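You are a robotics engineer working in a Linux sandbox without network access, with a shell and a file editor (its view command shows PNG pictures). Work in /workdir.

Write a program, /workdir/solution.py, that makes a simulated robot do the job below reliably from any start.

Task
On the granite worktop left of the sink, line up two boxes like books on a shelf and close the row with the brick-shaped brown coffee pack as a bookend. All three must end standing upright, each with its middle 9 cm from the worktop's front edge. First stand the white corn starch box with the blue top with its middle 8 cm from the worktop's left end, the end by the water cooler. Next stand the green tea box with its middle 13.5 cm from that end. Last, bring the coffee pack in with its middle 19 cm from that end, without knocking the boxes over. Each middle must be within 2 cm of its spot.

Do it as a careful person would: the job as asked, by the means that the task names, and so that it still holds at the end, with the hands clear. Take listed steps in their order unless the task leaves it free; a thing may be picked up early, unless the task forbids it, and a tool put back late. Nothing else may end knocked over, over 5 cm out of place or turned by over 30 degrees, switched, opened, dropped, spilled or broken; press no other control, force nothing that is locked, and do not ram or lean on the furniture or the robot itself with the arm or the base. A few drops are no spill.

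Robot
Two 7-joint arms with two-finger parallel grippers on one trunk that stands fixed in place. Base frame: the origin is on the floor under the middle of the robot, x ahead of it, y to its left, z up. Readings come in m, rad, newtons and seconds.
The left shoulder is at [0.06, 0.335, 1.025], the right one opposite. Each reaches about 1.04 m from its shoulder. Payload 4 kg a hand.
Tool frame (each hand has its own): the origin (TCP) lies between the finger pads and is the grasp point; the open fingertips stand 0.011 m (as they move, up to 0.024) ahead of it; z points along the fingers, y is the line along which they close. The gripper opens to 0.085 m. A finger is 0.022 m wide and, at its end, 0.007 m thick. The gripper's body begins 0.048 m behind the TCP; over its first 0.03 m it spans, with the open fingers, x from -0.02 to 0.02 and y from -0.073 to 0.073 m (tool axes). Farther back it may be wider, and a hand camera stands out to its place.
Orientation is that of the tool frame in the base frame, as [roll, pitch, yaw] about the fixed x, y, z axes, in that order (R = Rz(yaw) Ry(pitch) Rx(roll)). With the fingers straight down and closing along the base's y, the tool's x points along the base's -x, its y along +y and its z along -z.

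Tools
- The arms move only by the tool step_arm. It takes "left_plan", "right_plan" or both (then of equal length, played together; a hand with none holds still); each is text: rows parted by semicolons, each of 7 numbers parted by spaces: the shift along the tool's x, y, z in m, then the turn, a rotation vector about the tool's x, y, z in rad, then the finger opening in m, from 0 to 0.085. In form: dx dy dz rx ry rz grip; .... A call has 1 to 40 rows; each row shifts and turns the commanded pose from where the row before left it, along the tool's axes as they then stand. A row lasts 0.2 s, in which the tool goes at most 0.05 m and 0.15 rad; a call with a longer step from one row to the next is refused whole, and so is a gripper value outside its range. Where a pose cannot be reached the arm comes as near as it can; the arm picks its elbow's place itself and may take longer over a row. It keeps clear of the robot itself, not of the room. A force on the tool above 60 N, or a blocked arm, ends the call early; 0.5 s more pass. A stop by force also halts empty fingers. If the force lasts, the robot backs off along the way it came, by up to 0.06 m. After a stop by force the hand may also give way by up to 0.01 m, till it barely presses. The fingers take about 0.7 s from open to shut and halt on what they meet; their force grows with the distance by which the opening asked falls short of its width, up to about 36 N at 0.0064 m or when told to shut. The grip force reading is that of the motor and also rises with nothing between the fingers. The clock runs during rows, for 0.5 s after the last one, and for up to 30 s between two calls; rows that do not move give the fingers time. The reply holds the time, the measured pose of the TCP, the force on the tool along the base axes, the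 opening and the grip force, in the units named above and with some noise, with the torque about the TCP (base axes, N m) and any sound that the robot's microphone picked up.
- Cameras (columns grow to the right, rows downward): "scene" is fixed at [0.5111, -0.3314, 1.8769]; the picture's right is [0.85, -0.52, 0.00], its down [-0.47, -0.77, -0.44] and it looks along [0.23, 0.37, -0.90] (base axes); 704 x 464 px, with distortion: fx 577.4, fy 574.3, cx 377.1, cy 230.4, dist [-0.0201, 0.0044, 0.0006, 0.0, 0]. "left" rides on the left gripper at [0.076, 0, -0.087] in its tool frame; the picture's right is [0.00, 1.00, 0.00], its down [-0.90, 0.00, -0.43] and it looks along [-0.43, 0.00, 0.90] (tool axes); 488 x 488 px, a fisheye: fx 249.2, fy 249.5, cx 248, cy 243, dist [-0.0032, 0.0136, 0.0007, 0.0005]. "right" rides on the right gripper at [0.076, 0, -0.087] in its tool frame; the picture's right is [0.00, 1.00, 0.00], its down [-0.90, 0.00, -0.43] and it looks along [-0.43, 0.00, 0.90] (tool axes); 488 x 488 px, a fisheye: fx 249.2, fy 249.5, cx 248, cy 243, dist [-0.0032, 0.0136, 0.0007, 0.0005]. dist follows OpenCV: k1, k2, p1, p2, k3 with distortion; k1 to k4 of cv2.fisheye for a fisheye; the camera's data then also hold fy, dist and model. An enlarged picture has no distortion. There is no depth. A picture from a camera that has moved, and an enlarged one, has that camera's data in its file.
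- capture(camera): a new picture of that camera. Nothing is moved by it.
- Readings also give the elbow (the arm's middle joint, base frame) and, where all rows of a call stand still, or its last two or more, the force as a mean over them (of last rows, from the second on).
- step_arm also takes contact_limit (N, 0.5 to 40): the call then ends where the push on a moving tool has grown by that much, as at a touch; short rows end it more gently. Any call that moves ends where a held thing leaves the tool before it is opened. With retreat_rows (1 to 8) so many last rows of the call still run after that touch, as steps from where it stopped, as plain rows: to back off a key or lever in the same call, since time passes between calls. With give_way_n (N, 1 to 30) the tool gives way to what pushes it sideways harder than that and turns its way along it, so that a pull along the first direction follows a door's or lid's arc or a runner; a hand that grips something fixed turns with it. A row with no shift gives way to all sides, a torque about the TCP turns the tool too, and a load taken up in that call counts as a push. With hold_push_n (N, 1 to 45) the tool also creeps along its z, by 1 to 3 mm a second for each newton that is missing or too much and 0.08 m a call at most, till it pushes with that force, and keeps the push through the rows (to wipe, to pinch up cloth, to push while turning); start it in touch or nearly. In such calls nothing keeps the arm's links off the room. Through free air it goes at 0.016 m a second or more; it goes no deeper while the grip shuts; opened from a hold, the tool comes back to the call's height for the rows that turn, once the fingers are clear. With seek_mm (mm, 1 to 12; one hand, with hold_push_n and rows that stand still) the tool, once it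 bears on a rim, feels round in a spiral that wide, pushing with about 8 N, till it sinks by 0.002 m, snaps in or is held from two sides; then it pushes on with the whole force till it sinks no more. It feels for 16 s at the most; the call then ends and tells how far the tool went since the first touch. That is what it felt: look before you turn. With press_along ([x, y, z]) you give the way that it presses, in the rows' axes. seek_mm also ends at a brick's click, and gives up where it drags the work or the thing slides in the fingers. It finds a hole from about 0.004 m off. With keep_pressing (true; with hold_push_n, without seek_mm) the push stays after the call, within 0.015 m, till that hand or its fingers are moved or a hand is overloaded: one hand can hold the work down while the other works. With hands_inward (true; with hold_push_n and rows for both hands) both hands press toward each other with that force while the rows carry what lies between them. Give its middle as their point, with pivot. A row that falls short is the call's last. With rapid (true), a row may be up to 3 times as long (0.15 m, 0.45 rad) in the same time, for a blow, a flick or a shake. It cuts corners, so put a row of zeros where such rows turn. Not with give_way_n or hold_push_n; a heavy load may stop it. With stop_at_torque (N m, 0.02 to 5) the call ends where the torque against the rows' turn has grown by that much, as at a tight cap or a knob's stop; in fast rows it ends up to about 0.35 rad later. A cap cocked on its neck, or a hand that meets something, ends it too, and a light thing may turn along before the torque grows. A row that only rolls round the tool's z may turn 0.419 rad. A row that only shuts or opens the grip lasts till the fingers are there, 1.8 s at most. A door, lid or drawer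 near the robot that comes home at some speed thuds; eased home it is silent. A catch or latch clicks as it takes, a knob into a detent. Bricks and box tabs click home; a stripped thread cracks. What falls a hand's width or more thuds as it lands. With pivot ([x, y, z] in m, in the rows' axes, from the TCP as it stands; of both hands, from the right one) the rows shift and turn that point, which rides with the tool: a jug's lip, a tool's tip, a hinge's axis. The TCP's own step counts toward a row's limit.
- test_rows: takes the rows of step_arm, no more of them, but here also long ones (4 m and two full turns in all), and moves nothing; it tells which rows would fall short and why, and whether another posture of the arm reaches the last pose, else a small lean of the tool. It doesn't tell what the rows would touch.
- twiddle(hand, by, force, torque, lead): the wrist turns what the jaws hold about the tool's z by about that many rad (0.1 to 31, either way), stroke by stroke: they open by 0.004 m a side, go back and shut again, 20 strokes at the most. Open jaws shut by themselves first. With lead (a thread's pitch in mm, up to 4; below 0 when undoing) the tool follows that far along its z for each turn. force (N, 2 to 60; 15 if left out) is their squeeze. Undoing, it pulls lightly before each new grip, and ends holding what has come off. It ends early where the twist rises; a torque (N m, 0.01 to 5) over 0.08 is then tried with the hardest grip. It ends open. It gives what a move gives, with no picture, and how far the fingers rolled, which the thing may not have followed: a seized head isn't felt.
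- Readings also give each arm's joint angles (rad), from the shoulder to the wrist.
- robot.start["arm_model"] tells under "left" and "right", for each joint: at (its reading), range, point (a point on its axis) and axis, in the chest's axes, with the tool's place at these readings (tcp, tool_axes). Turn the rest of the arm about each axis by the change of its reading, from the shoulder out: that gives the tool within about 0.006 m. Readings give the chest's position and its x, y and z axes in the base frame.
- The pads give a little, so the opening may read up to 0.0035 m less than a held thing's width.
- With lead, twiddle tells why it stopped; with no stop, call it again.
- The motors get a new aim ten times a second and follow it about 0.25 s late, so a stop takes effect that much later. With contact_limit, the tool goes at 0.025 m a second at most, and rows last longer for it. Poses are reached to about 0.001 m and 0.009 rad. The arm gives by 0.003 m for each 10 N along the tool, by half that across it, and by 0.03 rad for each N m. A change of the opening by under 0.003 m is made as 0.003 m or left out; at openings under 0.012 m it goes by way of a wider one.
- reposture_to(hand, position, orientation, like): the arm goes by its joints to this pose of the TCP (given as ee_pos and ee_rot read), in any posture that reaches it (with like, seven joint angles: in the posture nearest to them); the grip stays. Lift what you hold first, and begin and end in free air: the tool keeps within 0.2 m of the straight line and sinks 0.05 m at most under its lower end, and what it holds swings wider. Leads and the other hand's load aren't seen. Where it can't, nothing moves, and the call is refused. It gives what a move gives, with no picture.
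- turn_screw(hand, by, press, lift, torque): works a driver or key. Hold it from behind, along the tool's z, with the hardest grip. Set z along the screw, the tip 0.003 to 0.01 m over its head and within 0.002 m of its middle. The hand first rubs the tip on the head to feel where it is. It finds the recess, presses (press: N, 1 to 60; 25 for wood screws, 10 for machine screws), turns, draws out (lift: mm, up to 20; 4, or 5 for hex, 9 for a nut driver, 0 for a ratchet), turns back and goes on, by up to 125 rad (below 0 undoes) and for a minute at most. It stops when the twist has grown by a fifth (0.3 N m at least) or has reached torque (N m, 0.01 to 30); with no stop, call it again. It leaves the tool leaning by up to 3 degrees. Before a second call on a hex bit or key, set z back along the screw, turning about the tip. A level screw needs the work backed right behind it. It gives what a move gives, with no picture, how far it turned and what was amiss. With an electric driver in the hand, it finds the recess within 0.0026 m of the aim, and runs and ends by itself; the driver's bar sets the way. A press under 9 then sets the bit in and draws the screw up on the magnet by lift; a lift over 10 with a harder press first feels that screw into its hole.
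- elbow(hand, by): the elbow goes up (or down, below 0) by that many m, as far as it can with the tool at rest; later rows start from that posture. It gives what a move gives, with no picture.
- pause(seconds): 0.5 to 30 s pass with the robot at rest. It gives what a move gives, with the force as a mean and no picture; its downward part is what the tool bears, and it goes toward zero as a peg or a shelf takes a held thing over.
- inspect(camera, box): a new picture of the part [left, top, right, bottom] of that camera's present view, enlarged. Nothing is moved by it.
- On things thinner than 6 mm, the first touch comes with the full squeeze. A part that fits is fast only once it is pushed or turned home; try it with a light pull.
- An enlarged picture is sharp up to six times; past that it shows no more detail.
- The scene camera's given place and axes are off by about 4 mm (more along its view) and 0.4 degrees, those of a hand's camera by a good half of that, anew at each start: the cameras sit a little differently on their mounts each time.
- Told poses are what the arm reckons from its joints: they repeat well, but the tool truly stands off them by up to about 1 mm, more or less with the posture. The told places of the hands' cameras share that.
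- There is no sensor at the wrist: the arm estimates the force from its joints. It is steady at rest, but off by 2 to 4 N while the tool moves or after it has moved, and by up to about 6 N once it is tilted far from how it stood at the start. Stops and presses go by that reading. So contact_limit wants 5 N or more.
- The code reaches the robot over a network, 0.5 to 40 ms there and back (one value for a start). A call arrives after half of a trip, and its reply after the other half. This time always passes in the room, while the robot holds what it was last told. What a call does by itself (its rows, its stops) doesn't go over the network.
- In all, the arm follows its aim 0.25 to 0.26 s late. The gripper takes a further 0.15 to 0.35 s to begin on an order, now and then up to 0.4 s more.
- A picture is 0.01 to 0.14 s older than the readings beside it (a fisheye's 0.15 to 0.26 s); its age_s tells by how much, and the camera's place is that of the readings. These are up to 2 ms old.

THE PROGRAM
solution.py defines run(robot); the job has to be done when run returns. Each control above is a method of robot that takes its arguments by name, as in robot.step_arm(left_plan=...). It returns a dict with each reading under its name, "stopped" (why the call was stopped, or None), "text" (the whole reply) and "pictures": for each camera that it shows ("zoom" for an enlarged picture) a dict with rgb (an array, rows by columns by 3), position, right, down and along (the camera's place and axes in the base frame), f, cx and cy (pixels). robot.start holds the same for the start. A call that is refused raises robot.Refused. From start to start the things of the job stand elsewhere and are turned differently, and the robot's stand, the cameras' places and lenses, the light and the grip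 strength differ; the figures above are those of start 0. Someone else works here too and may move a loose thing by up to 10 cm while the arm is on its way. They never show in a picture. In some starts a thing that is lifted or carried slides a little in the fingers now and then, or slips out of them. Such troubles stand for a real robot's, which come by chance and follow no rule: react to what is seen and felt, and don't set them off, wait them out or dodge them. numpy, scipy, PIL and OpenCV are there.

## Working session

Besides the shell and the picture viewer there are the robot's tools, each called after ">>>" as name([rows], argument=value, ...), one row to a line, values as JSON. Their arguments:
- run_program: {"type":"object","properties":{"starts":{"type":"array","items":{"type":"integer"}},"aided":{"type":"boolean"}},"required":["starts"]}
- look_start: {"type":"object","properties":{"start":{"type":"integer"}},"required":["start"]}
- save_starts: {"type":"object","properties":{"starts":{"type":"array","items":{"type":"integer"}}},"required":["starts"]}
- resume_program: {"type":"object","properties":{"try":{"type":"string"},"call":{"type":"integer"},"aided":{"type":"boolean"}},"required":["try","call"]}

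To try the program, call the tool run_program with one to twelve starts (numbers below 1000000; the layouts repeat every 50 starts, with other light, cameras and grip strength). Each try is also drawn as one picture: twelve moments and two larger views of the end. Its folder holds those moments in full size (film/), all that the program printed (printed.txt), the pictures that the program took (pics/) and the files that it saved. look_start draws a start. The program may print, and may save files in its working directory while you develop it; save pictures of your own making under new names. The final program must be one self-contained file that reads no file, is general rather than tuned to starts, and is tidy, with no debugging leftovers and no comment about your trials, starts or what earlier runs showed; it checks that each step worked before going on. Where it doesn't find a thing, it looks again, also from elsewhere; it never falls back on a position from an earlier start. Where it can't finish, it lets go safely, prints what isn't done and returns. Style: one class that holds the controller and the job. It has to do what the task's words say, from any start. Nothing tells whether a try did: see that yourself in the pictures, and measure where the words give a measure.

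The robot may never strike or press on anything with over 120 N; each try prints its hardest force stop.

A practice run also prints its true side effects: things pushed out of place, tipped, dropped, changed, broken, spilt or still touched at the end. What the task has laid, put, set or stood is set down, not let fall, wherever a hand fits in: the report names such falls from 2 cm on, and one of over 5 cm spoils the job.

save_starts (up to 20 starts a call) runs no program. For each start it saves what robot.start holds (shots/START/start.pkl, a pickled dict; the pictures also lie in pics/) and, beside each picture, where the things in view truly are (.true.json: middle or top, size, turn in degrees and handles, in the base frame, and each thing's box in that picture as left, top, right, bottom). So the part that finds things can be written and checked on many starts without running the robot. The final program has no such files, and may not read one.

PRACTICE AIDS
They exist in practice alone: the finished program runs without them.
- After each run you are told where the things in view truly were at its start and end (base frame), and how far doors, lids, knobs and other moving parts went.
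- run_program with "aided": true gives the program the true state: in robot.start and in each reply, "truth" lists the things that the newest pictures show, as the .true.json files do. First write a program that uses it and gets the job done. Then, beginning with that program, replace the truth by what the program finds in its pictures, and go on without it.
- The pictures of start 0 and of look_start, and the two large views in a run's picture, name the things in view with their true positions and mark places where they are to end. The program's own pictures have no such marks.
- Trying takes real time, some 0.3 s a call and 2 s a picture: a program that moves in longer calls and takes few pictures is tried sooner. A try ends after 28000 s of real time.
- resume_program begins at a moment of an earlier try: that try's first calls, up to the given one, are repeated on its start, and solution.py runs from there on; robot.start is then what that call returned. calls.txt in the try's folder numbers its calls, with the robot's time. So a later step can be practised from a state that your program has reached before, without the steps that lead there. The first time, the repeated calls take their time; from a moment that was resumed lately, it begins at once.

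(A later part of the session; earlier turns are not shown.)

View /workdir/runs/016_start38/film.png

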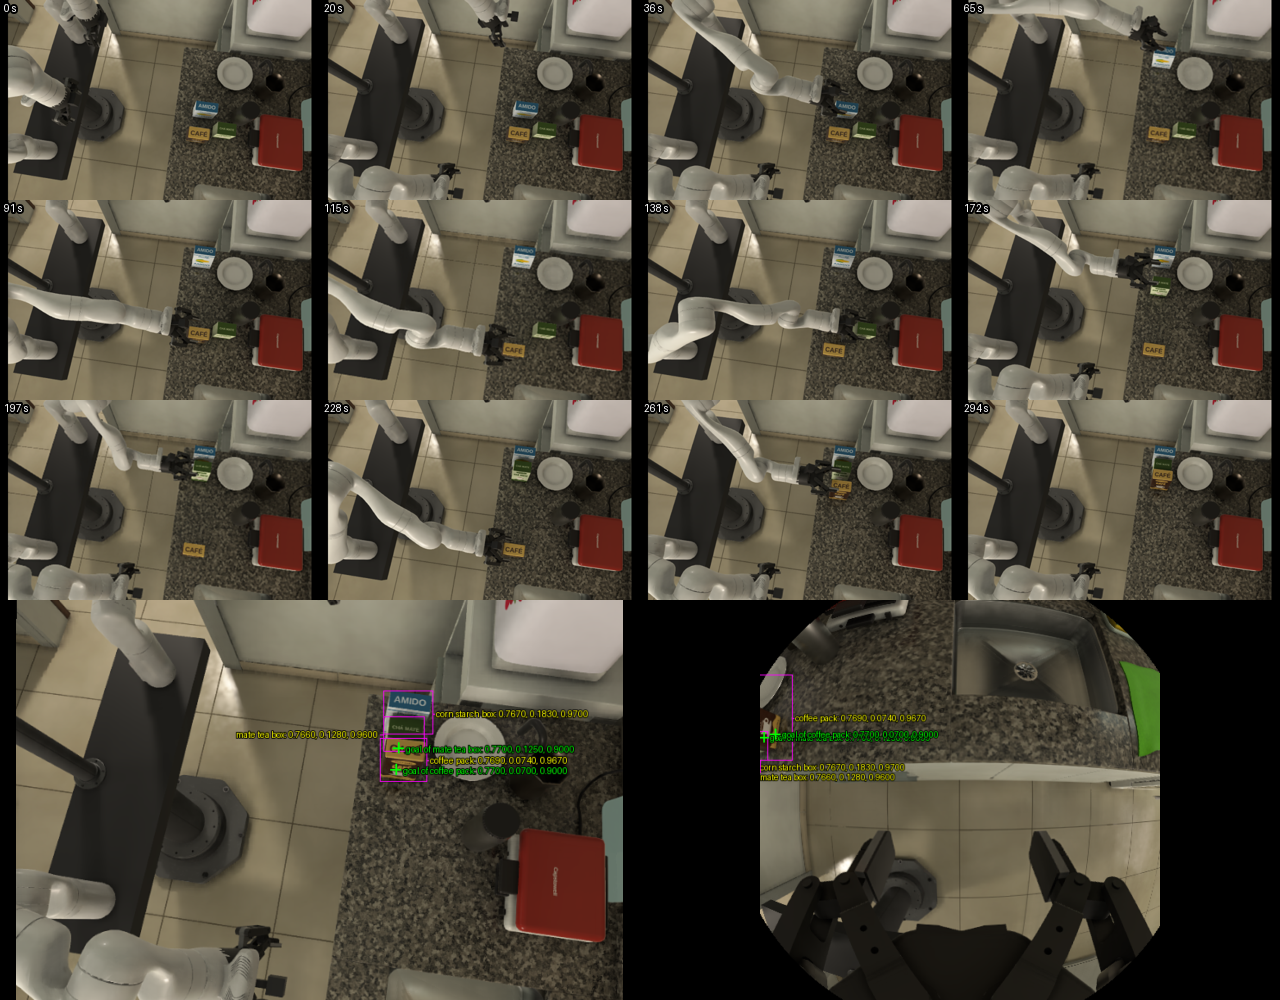

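```bash
cd /workdir && ls runs/016_start38 runs/016_start38/film; for s in 30 31 32 33 34 35 36 37 38 39; do echo "== $s"; cat runs/016_start$s/printed.txt; done; head -30 runs/016_start32/calls.txt
```

```text
runs/016_start38:
calls.txt
film
film.png
pics
printed.txt
solution.py

runs/016_start38/film:
00_0s.png
01_20s.png
02_36s.png
03_65s.png
04_91s.png
05_115s.png
06_138s.png
07_172s.png
08_197s.png
09_228s.png
10_261s.png
11_294s.png
== 30
All three stand on their spots.
== 31
All three stand on their spots.
== 32
All three stand on their spots.
== 33
All three stand on their spots.
== 34
All three stand on their spots.
== 35
All three stand on their spots.
== 36
All three stand on their spots.
== 37
All three stand on their spots.
== 38
All three stand on their spots.
== 39
All three stand on their spots.
1 7.4 s reposture_to
2 8.1 s step_arm
3 8.1 s capture
4 15.7 s reposture_to
5 16.4 s step_arm
6 16.4 s capture
7 16.5 s capture
8 16.6 s test_rows
9 19.2 s step_arm
10 19.3 s capture
11 19.3 s capture
12 22.0 s step_arm
13 22.0 s test_rows
14 23.9 s step_arm
15 23.9 s capture
16 24.3 s capture
17 24.7 s test_rows
18 27.8 s step_arm
19 27.8 s capture
20 28.3 s test_rows
21 29.4 s step_arm
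22 29.5 s capture
23 32.6 s step_arm
24 32.6 s test_rows
25 36.9 s step_arm
26 36.9 s capture
27 37.4 s test_rows
28 37.4 s test_rows
29 38.9 s step_arm
30 38.9 s capture
```

>>> run_program(starts=[40,41,42,43,44,45,46,47,48,49])

```text
start 40: the program ran to its end; ended at 279 s after 145 calls; force stops 0; side effects: none; picture: runs/017_start40/film.png
truly, at the start (base frame, m): corn starch box middle [0.787, 0.002, 0.97], turned 0.0 degrees; granite worktop left end top [0.83, -0.02, 0.9], turned -90.0 degrees; mate tea box middle [0.848, -0.072, 0.96], turned 0.0 degrees; coffee pack middle [0.89, -0.182, 0.967], turned 0.0 degrees
truly, at the end (base frame, m): corn starch box middle [0.766, 0.234, 0.97], turned 0.0 degrees; granite worktop left end top [0.83, -0.02, 0.9], turned -90.0 degrees; mate tea box middle [0.766, 0.179, 0.96], turned 1.0 degrees; coffee pack middle [0.768, 0.125, 0.967], turned 0.0 degrees
truly, parts that move: sandwich toaster switch turns from -10 (shut) to 10 (open) degrees: -10 at the start, -10 to -10 on the way, -10 at the end; sandwich toaster lid turns from 0 (shut) to 96 (open) degrees: -0 at the start, -0 to -0 on the way, -0 at the end; sink cabinet second drawer slides from 0 (shut) to 360 (open) mm: 0 at the start, 0 to 0 on the way, 0 at the end
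All three stand on their spots.

start 41: the program ran to its end; ended at 258 s after 141 calls; force stops 0; side effects: none; picture: runs/017_start41/film.png
truly, at the start (base frame, m): corn starch box middle [0.777, 0.0, 0.97], turned 0.0 degrees; granite worktop left end top [0.83, -0.02, 0.9], turned -90.0 degrees; mate tea box middle [0.831, -0.057, 0.96], turned 0.0 degrees; coffee pack middle [0.787, -0.155, 0.967], turned 0.0 degrees
truly, at the end (base frame, m): corn starch box middle [0.765, 0.235, 0.97], turned 0.0 degrees; granite worktop left end top [0.83, -0.02, 0.9], turned -90.0 degrees; mate tea box middle [0.764, 0.179, 0.96], turned -1.0 degrees; coffee pack middle [0.767, 0.125, 0.967], turned -1.0 degrees
truly, parts that move: sandwich toaster switch turns from -10 (shut) to 10 (open) degrees: -10 at the start, -10 to -10 on the way, -10 at the end; sandwich toaster lid turns from 0 (shut) to 96 (open) degrees: -0 at the start, -0 to -0 on the way, -0 at the end; sink cabinet top drawer slides from 0 (shut) to 360 (open) mm: 0 at the start, 0 to 0 on the way, 0 at the end; sink cabinet second drawer slides from 0 (shut) to 360 (open) mm: 0 at the start, 0 to 0 on the way, 0 at the end
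All three stand on their spots.

start 42: the program ran to its end; ended at 246 s after 150 calls; force stops 0; side effects: none; picture: runs/017_start42/film.png
truly, at the start (base frame, m): corn starch box middle [0.733, -0.091, 0.97], turned 0.0 degrees; granite worktop left end top [0.83, -0.12, 0.9], turned -90.0 degrees; mate tea box middle [0.721, -0.205, 0.96], turned 0.0 degrees; coffee pack middle [0.847, -0.335, 0.967], turned 0.0 degrees
truly, at the end (base frame, m): corn starch box middle [0.767, 0.131, 0.97], turned -1.0 degrees; granite worktop left end top [0.83, -0.12, 0.9], turned -90.0 degrees; mate tea box middle [0.768, 0.079, 0.96], turned 1.0 degrees; coffee pack middle [0.769, 0.024, 0.967], turned 1.0 degrees
truly, parts that move: sandwich toaster switch turns from -10 (shut) to 10 (open) degrees: -10 at the start, -10 to -10 on the way, -10 at the end; sandwich toaster lid turns from 0 (shut) to 96 (open) degrees: -0 at the start, -0 to -0 on the way, -0 at the end; sink cabinet second drawer slides from 0 (shut) to 360 (open) mm: 0 at the start, 0 to 0 on the way, 0 at the end
All three stand on their spots.

start 43: the program ran to its end; ended at 302 s after 173 calls; force stops 0; side effects: none; picture: runs/017_start43/film.png
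truly, at the start (base frame, m): corn starch box middle [0.855, -0.161, 0.97], turned 0.0 degrees; granite worktop left end top [0.83, -0.12, 0.9], turned -90.0 degrees; mate tea box middle [0.723, -0.179, 0.96], turned 0.0 degrees; coffee pack middle [0.832, -0.278, 0.967], turned 0.0 degrees
truly, at the end (base frame, m): corn starch box middle [0.767, 0.134, 0.97], turned 0.0 degrees; granite worktop left end top [0.83, -0.12, 0.9], turned -90.0 degrees; mate tea box middle [0.768, 0.078, 0.96], turned 0.0 degrees; coffee pack middle [0.769, 0.024, 0.967], turned 1.0 degrees
truly, parts that move: sandwich toaster switch turns from -10 (shut) to 10 (open) degrees: -10 at the start, -10 to -10 on the way, -10 at the end; sandwich toaster lid turns from 0 (shut) to 96 (open) degrees: -0 at the start, -0 to -0 on the way, -0 at the end; sink cabinet second drawer slides from 0 (shut) to 360 (open) mm: 0 at the start, 0 to 0 on the way, 0 at the end
All three stand on their spots.

start 44: the program ran to its end; ended at 282 s after 154 calls; force stops 0; side effects: none; picture: runs/017_start44/film.png
truly, at the start (base frame, m): corn starch box middle [0.976, -0.039, 0.97], turned 0.0 degrees; granite worktop left end top [0.88, -0.12, 0.9], turned -90.0 degrees; mate tea box middle [0.906, -0.185, 0.96], turned 0.0 degrees; coffee pack middle [0.894, -0.291, 0.967], turned 0.0 degrees
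truly, at the end (base frame, m): corn starch box middle [0.817, 0.133, 0.97], turned 0.0 degrees; granite worktop left end top [0.88, -0.12, 0.9], turned -90.0 degrees; mate tea box middle [0.817, 0.078, 0.96], turned 1.0 degrees; coffee pack middle [0.819, 0.023, 0.967], turned 1.0 degrees
truly, parts that move: sandwich toaster switch turns from -10 (shut) to 10 (open) degrees: -10 at the start, -10 to -10 on the way, -10 at the end; sandwich toaster lid turns from 0 (shut) to 96 (open) degrees: -0 at the start, -0 to -0 on the way, -0 at the end; sink cabinet second drawer slides from 0 (shut) to 360 (open) mm: 0 at the start, 0 to 0 on the way, 0 at the end
All three stand on their spots.

start 45: the program ran to its end; ended at 307 s after 172 calls; force stops 0; side effects: none; picture: runs/017_start45/film.png
truly, at the start (base frame, m): corn starch box middle [0.787, -0.047, 0.97], turned 0.0 degrees; granite worktop left end top [0.83, -0.07, 0.9], turned -90.0 degrees; mate tea box middle [0.83, -0.178, 0.96], turned 0.0 degrees; coffee pack middle [0.723, -0.233, 0.967], turned 0.0 degrees
truly, at the end (base frame, m): corn starch box middle [0.769, 0.184, 0.97], turned 0.0 degrees; granite worktop left end top [0.83, -0.07, 0.9], turned -90.0 degrees; mate tea box middle [0.767, 0.127, 0.96], turned 0.0 degrees; coffee pack middle [0.769, 0.073, 0.967], turned 0.0 degrees
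truly, parts that move: sandwich toaster switch turns from -10 (shut) to 10 (open) degrees: -10 at the start, -10 to -10 on the way, -10 at the end; sandwich toaster lid turns from 0 (shut) to 96 (open) degrees: -0 at the start, -0 to -0 on the way, -0 at the end; sink cabinet second drawer slides from 0 (shut) to 360 (open) mm: 0 at the start, 0 to 0 on the way, 0 at the end
All three stand on their spots.

start 46: the program ran to its end; ended at 266 s after 152 calls; force stops 0; side effects: none; picture: runs/017_start46/film.png
truly, at the start (base frame, m): corn starch box middle [0.708, 0.039, 0.97], turned 0.0 degrees; granite worktop left end top [0.83, -0.07, 0.9], turned -90.0 degrees; mate tea box middle [0.741, -0.156, 0.96], turned 0.0 degrees; coffee pack middle [0.775, -0.261, 0.967], turned 0.0 degrees
truly, at the end (base frame, m): corn starch box middle [0.765, 0.182, 0.97], turned -2.0 degrees; granite worktop left end top [0.83, -0.07, 0.9], turned -90.0 degrees; mate tea box middle [0.763, 0.127, 0.96], turned -3.0 degrees; coffee pack middle [0.76, 0.072, 0.967], turned -2.0 degrees
truly, parts that move: sandwich toaster switch turns from -10 (shut) to 10 (open) degrees: -10 at the start, -10 to -10 on the way, -10 at the end; sink cabinet top drawer slides from 0 (shut) to 360 (open) mm: 0 at the start, 0 to 0 on the way, 0 at the end; sandwich toaster lid turns from 0 (shut) to 96 (open) degrees: -0 at the start, -0 to -0 on the way, -0 at the end; sink cabinet second drawer slides from 0 (shut) to 360 (open) mm: 0 at the start, 0 to 0 on the way, 0 at the end
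All three stand on their spots.

start 47: the program ran to its end; ended at 262 s after 149 calls; force stops 0; side effects: none; picture: runs/017_start47/film.png
truly, at the start (base frame, m): corn starch box middle [0.864, 0.075, 0.97], turned 0.0 degrees; granite worktop left end top [0.78, -0.02, 0.9], turned -90.0 degrees; mate tea box middle [0.871, -0.093, 0.96], turned 0.0 degrees; coffee pack middle [0.74, -0.179, 0.967], turned 0.0 degrees
truly, at the end (base frame, m): corn starch box middle [0.717, 0.234, 0.97], turned -1.0 degrees; granite worktop left end top [0.78, -0.02, 0.9], turned -90.0 degrees; mate tea box middle [0.715, 0.177, 0.96], turned 0.0 degrees; coffee pack middle [0.718, 0.123, 0.967], turned 0.0 degrees; white saucer middle [0.88, 0.2, 0.91], turned -90.0 degrees
truly, parts that move: sandwich toaster switch turns from -10 (shut) to 10 (open) degrees: -10 at the start, -10 to -10 on the way, -10 at the end; sandwich toaster lid turns from 0 (shut) to 96 (open) degrees: -0 at the start, -0 to -0 on the way, -0 at the end; sink cabinet second drawer slides from 0 (shut) to 360 (open) mm: 0 at the start, 0 to 0 on the way, 0 at the end
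All three stand on their spots.

start 48: the program ran to its end; ended at 231 s after 141 calls; force stops 0; side effects: none; picture: runs/017_start48/film.png
truly, at the start (base frame, m): corn starch box middle [0.73, -0.068, 0.97], turned 0.0 degrees; granite worktop left end top [0.83, -0.12, 0.9], turned -90.0 degrees; mate tea box middle [0.736, -0.154, 0.96], turned 0.0 degrees; coffee pack middle [0.776, -0.269, 0.967], turned 0.0 degrees
truly, at the end (base frame, m): corn starch box middle [0.765, 0.133, 0.97], turned 0.0 degrees; granite worktop left end top [0.83, -0.12, 0.9], turned -90.0 degrees; mate tea box middle [0.765, 0.076, 0.96], turned 0.0 degrees; coffee pack middle [0.768, 0.022, 0.967], turned 0.0 degrees
truly, parts that move: sandwich toaster switch turns from -10 (shut) to 10 (open) degrees: -10 at the start, -10 to -10 on the way, -10 at the end; sandwich toaster lid turns from 0 (shut) to 96 (open) degrees: -0 at the start, -0 to -0 on the way, -0 at the end; sink cabinet second drawer slides from 0 (shut) to 360 (open) mm: 0 at the start, 0 to 0 on the way, 0 at the end; sink cabinet top drawer slides from 0 (shut) to 360 (open) mm: 0 at the start, 0 to 0 on the way, 0 at the end
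All three stand on their spots.

start 49: the program ran to its end; ended at 298 s after 171 calls; force stops 0; side effects: none; picture: runs/017_start49/film.png
truly, at the start (base frame, m): corn starch box middle [0.756, 0.057, 0.97], turned 0.0 degrees; granite worktop left end top [0.78, -0.02, 0.9], turned -90.0 degrees; mate tea box middle [0.838, -0.111, 0.96], turned 0.0 degrees; coffee pack middle [0.692, -0.192, 0.967], turned 0.0 degrees
truly, at the end (base frame, m): corn starch box middle [0.712, 0.234, 0.97], turned 0.0 degrees; granite worktop left end top [0.78, -0.02, 0.9], turned -90.0 degrees; mate tea box middle [0.714, 0.178, 0.96], turned 0.0 degrees; coffee pack middle [0.719, 0.124, 0.967], turned 0.0 degrees; white saucer middle [0.88, 0.2, 0.91], turned -90.0 degrees
truly, parts that move: sandwich toaster switch turns from -10 (shut) to 10 (open) degrees: -10 at the start, -10 to -10 on the way, -10 at the end; sandwich toaster lid turns from 0 (shut) to 96 (open) degrees: -0 at the start, -0 to -0 on the way, -0 at the end; sink cabinet second drawer slides from 0 (shut) to 360 (open) mm: 0 at the start, 0 to 0 on the way, 0 at the end
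All three stand on their spots.
```

```bash
cd /workdir && cat > /tmp/m.py <<'E'
import numpy as np
D={30:(.83,-.02,.775,.232,.765,.171,.765,.122),31:(.78,-.02,.713,.234,.715,.178,.718,.124),32:(.83,-.12,.766,.133,.761,.074,.764,.024),
33:(.83,-.07,.768,.183,.768,.127,.769,.073),34:(.78,-.07,.716,.183,.717,.127,.717,.072),35:(.88,-.07,.82,.185,.81,.129,.818,.074),
36:(.83,-.12,.767,.135,.768,.081,.769,.026),37:(.88,-.07,.815,.184,.817,.128,.819,.074),38:(.83,-.07,.767,.183,.766,.128,.769,.074),
39:(.83,-.12,.767,.133,.764,.08,.77,.025),40:(.83,-.02,.766,.234,.766,.179,.768,.125),41:(.83,-.02,.765,.235,.764,.179,.767,.125),
42:(.83,-.12,.767,.131,.768,.079,.769,.024),43:(.83,-.12,.767,.134,.768,.078,.769,.024),44:(.88,-.12,.817,.133,.817,.078,.819,.023),
45:(.83,-.07,.769,.184,.767,.127,.769,.073),46:(.83,-.07,.765,.182,.763,.127,.76,.072),47:(.78,-.02,.717,.234,.715,.177,.718,.123),
48:(.83,-.12,.765,.133,.765,.076,.768,.022),49:(.78,-.02,.712,.234,.714,.178,.719,.124)}
w=0
for s,d in D.items():
    F,L=d[0]-.15,d[1]+.33
    e=[1000*np.hypot(d[2+2*i]-F-.09,d[3+2*i]-(L-a)) for i,a in enumerate((.08,.135,.19))]
    w=max(w,*e); print(s,np.round(e,1))
print('worst',w)
E
python /tmp/m.py; sed -n 28,75p runs/017_start46/calls.txt; ls runs/017_start46/pics | head -80; cmp solution.py runs/017_start46/solution.py && echo same
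```

```text
30 [5.4 6.4 5.4]
31 [8.1 5.8 4.5]
32 [5.  9.1 7.2]
33 [3.6 2.8 3.2]
34 [5.  3.6 3.6]
35 [ 5.  10.8  4.5]
36 [5.8 6.3 6.1]
37 [6.4 4.2 4.1]
38 [4.2 5.  4.1]
39 [4.2 7.8 5. ]
40 [5.7 5.7 5.4]
41 [7.1 7.2 5.8]
42 [3.2 4.5 4.1]
43 [5.  3.6 4.1]
44 [4.2 4.2 3.2]
45 [4.1 3.6 3.2]
46 [ 5.4  7.3 10.2]
47 [5.  5.4 3.6]
48 [5.8 5.1 2.8]
49 [8.9 6.7 4.1]
worst 10.77032961426894
28 37.4 s step_arm
29 37.4 s capture
30 37.5 s capture
31 46.5 s step_arm
32 47.7 s step_arm
33 47.7 s capture
34 47.8 s capture
35 49.9 s step_arm
36 51.0 s step_arm
37 52.2 s step_arm
38 53.7 s step_arm
39 59.0 s step_arm
40 62.8 s step_arm
41 63.9 s step_arm
42 67.5 s step_arm
43 67.5 s test_rows
44 68.8 s step_arm
45 68.9 s capture
46 76.3 s step_arm
47 85.3 s reposture_to
48 85.4 s test_rows
49 88.1 s step_arm
50 88.2 s capture
51 88.7 s test_rows
52 88.8 s test_rows
53 90.3 s step_arm
54 90.3 s capture
55 93.6 s step_arm
56 93.6 s capture
57 93.7 s capture
58 102.7 s step_arm
59 103.9 s step_arm
60 103.9 s capture
61 104.0 s capture
62 105.8 s step_arm
63 107.0 s step_arm
64 108.1 s step_arm
65 109.8 s step_arm
66 115.4 s step_arm
67 119.3 s step_arm
68 120.5 s step_arm
69 124.6 s step_arm
70 124.6 s test_rows
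71 126.2 s step_arm
72 126.2 s capture
73 130.3 s step_arm
74 130.3 s test_rows
75 133.7 s step_arm
000_left.json
000_left.png
000_right.json
000_right.png
000_scene.json
000_scene.png
004_left.json
004_left.png
008_right.json
008_right.png
009_scene.json
009_scene.png
012_left.json
012_left.png
013_scene.json
013_scene.png
017_right.json
017_right.png
018_scene.json
018_scene.png
023_left.json
023_left.png
026_left.json
026_left.png
030_scene.json
030_scene.png
032_left.json
032_left.png
033_scene.json
033_scene.png
037_left.json
037_left.png
038_scene.json
038_scene.png
052_left.json
052_left.png
059_right.json
059_right.png
063_scene.json
063_scene.png
065_right.json
065_right.png
066_scene.json
066_scene.png
070_right.json
070_right.png
071_scene.json
071_scene.png
085_right.json
085_right.png
090_left.json
090_left.png
094_scene.json
094_scene.png
096_left.json
096_left.png
097_scene.json
097_scene.png
101_left.json
101_left.png
102_scene.json
102_scene.png
115_left.json
115_left.png
121_right.json
121_right.png
125_scene.json
125_scene.png
127_right.json
127_right.png
128_scene.json
128_scene.png
132_right.json
132_right.png
133_scene.json
133_scene.png
143_right.json
143_right.png
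149_left.json
149_left.png
same
```

View /workdir/runs/017_start46/film.png

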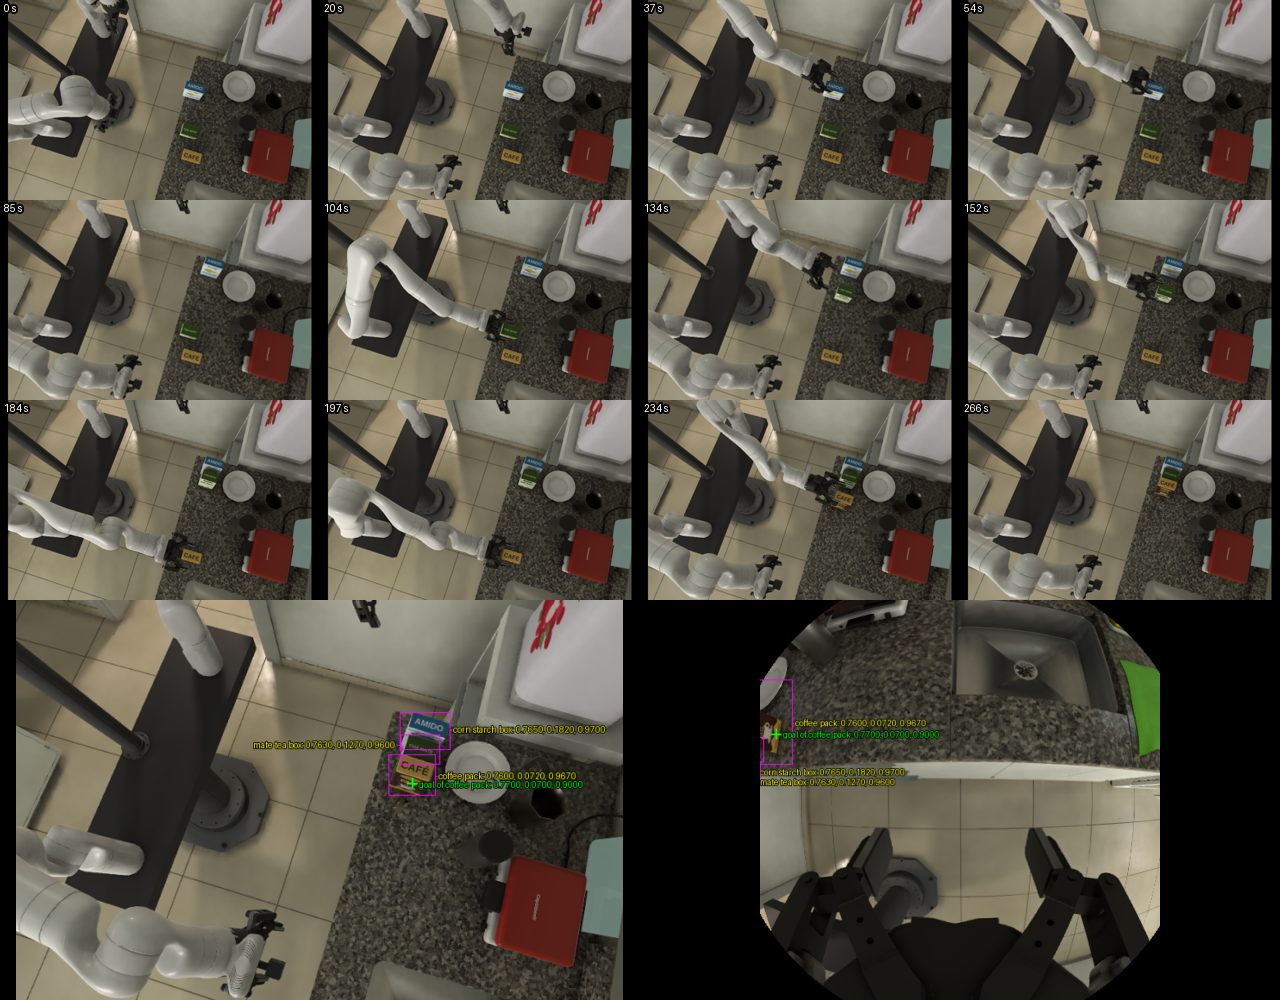

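View /workdir/runs/016_start32/film.png

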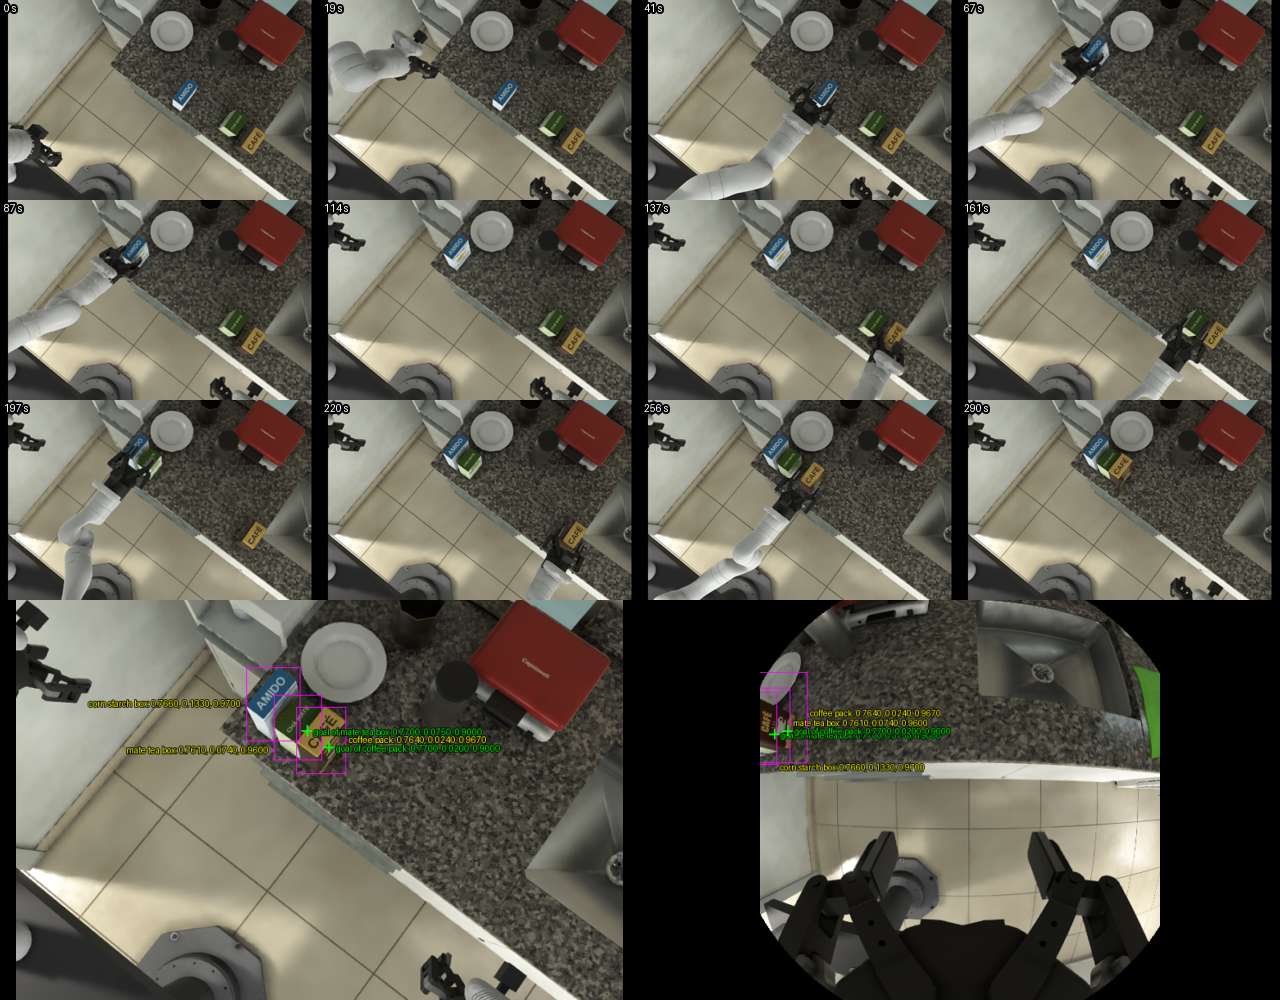

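```bash
cd /workdir && sed -n 30,75p runs/016_start32/calls.txt | tr '\n' '|'; echo; python - <<'E'
import json,glob,os
for f in sorted(glob.glob('runs/016_start32/pics/*_left.json')+glob.glob('runs/016_start32/pics/*_right.json')):
    d=json.load(open(f)); p=d.get('position')
    print(os.path.basename(f), [round(x,3) for x in p] if p else list(d))
E
```

```text
30 38.9 s capture|31 41.3 s step_arm|32 41.3 s capture|33 41.3 s capture|34 50.3 s step_arm|35 51.4 s step_arm|36 51.4 s capture|37 51.4 s capture|38 53.6 s step_arm|39 55.1 s step_arm|40 61.6 s step_arm|41 64.0 s step_arm|42 65.8 s step_arm|43 66.8 s step_arm|44 70.2 s step_arm|45 70.2 s test_rows|46 72.7 s step_arm|47 72.7 s capture|48 73.1 s test_rows|49 74.2 s step_arm|50 74.3 s capture|51 74.7 s test_rows|52 74.7 s test_rows|53 76.0 s step_arm|54 76.0 s capture|55 78.1 s step_arm|56 78.2 s capture|57 78.2 s capture|58 87.1 s step_arm|59 88.2 s step_arm|60 88.2 s capture|61 88.2 s capture|62 90.3 s step_arm|63 91.8 s step_arm|64 93.5 s step_arm|65 96.6 s step_arm|66 97.7 s step_arm|67 101.3 s step_arm|68 101.3 s test_rows|69 102.7 s step_arm|70 102.7 s capture|71 113.8 s step_arm|72 113.8 s test_rows|73 115.7 s step_arm|74 115.8 s capture|75 116.4 s test_rows|
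000_left.json [0.282, 0.113, 1.256]
000_right.json [0.303, -0.261, 1.214]
004_left.json [0.611, 0.391, 1.24]
008_right.json [0.611, -0.39, 1.24]
012_left.json [0.686, 0.161, 1.23]
017_right.json [0.628, -0.373, 1.241]
021_right.json [0.621, -0.097, 1.242]
025_right.json [0.63, -0.1, 1.241]
030_left.json [0.628, -0.1, 1.24]
036_left.json [0.663, -0.097, 1.201]
041_left.json [0.665, -0.096, 1.121]
055_left.json [0.655, 0.135, 1.241]
058_left.json [0.645, 0.135, 1.241]
064_left.json [0.693, 0.136, 1.209]
069_left.json [0.694, 0.136, 1.128]
081_left.json [0.655, 0.137, 1.241]
086_right.json [0.635, -0.376, 1.241]
092_right.json [0.699, -0.376, 1.209]
096_right.json [0.701, -0.376, 1.133]
109_right.json [0.656, -0.366, 1.242]
113_right.json [0.653, -0.296, 1.241]
119_right.json [0.644, -0.296, 1.155]
124_right.json [0.644, -0.295, 1.065]
140_right.json [0.654, 0.07, 1.241]
143_right.json [0.649, -0.367, 1.239]
150_right.json [0.687, -0.368, 1.196]
154_right.json [0.689, -0.368, 1.115]
166_right.json [0.656, -0.029, 1.241]
169_right.json [0.651, -0.029, 1.24]
176_right.json [0.644, -0.026, 1.17]
179_right.json [0.644, -0.027, 1.108]
191_right.json [0.655, 0.023, 1.241]
194_right.json [0.649, 0.073, 1.241]
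```

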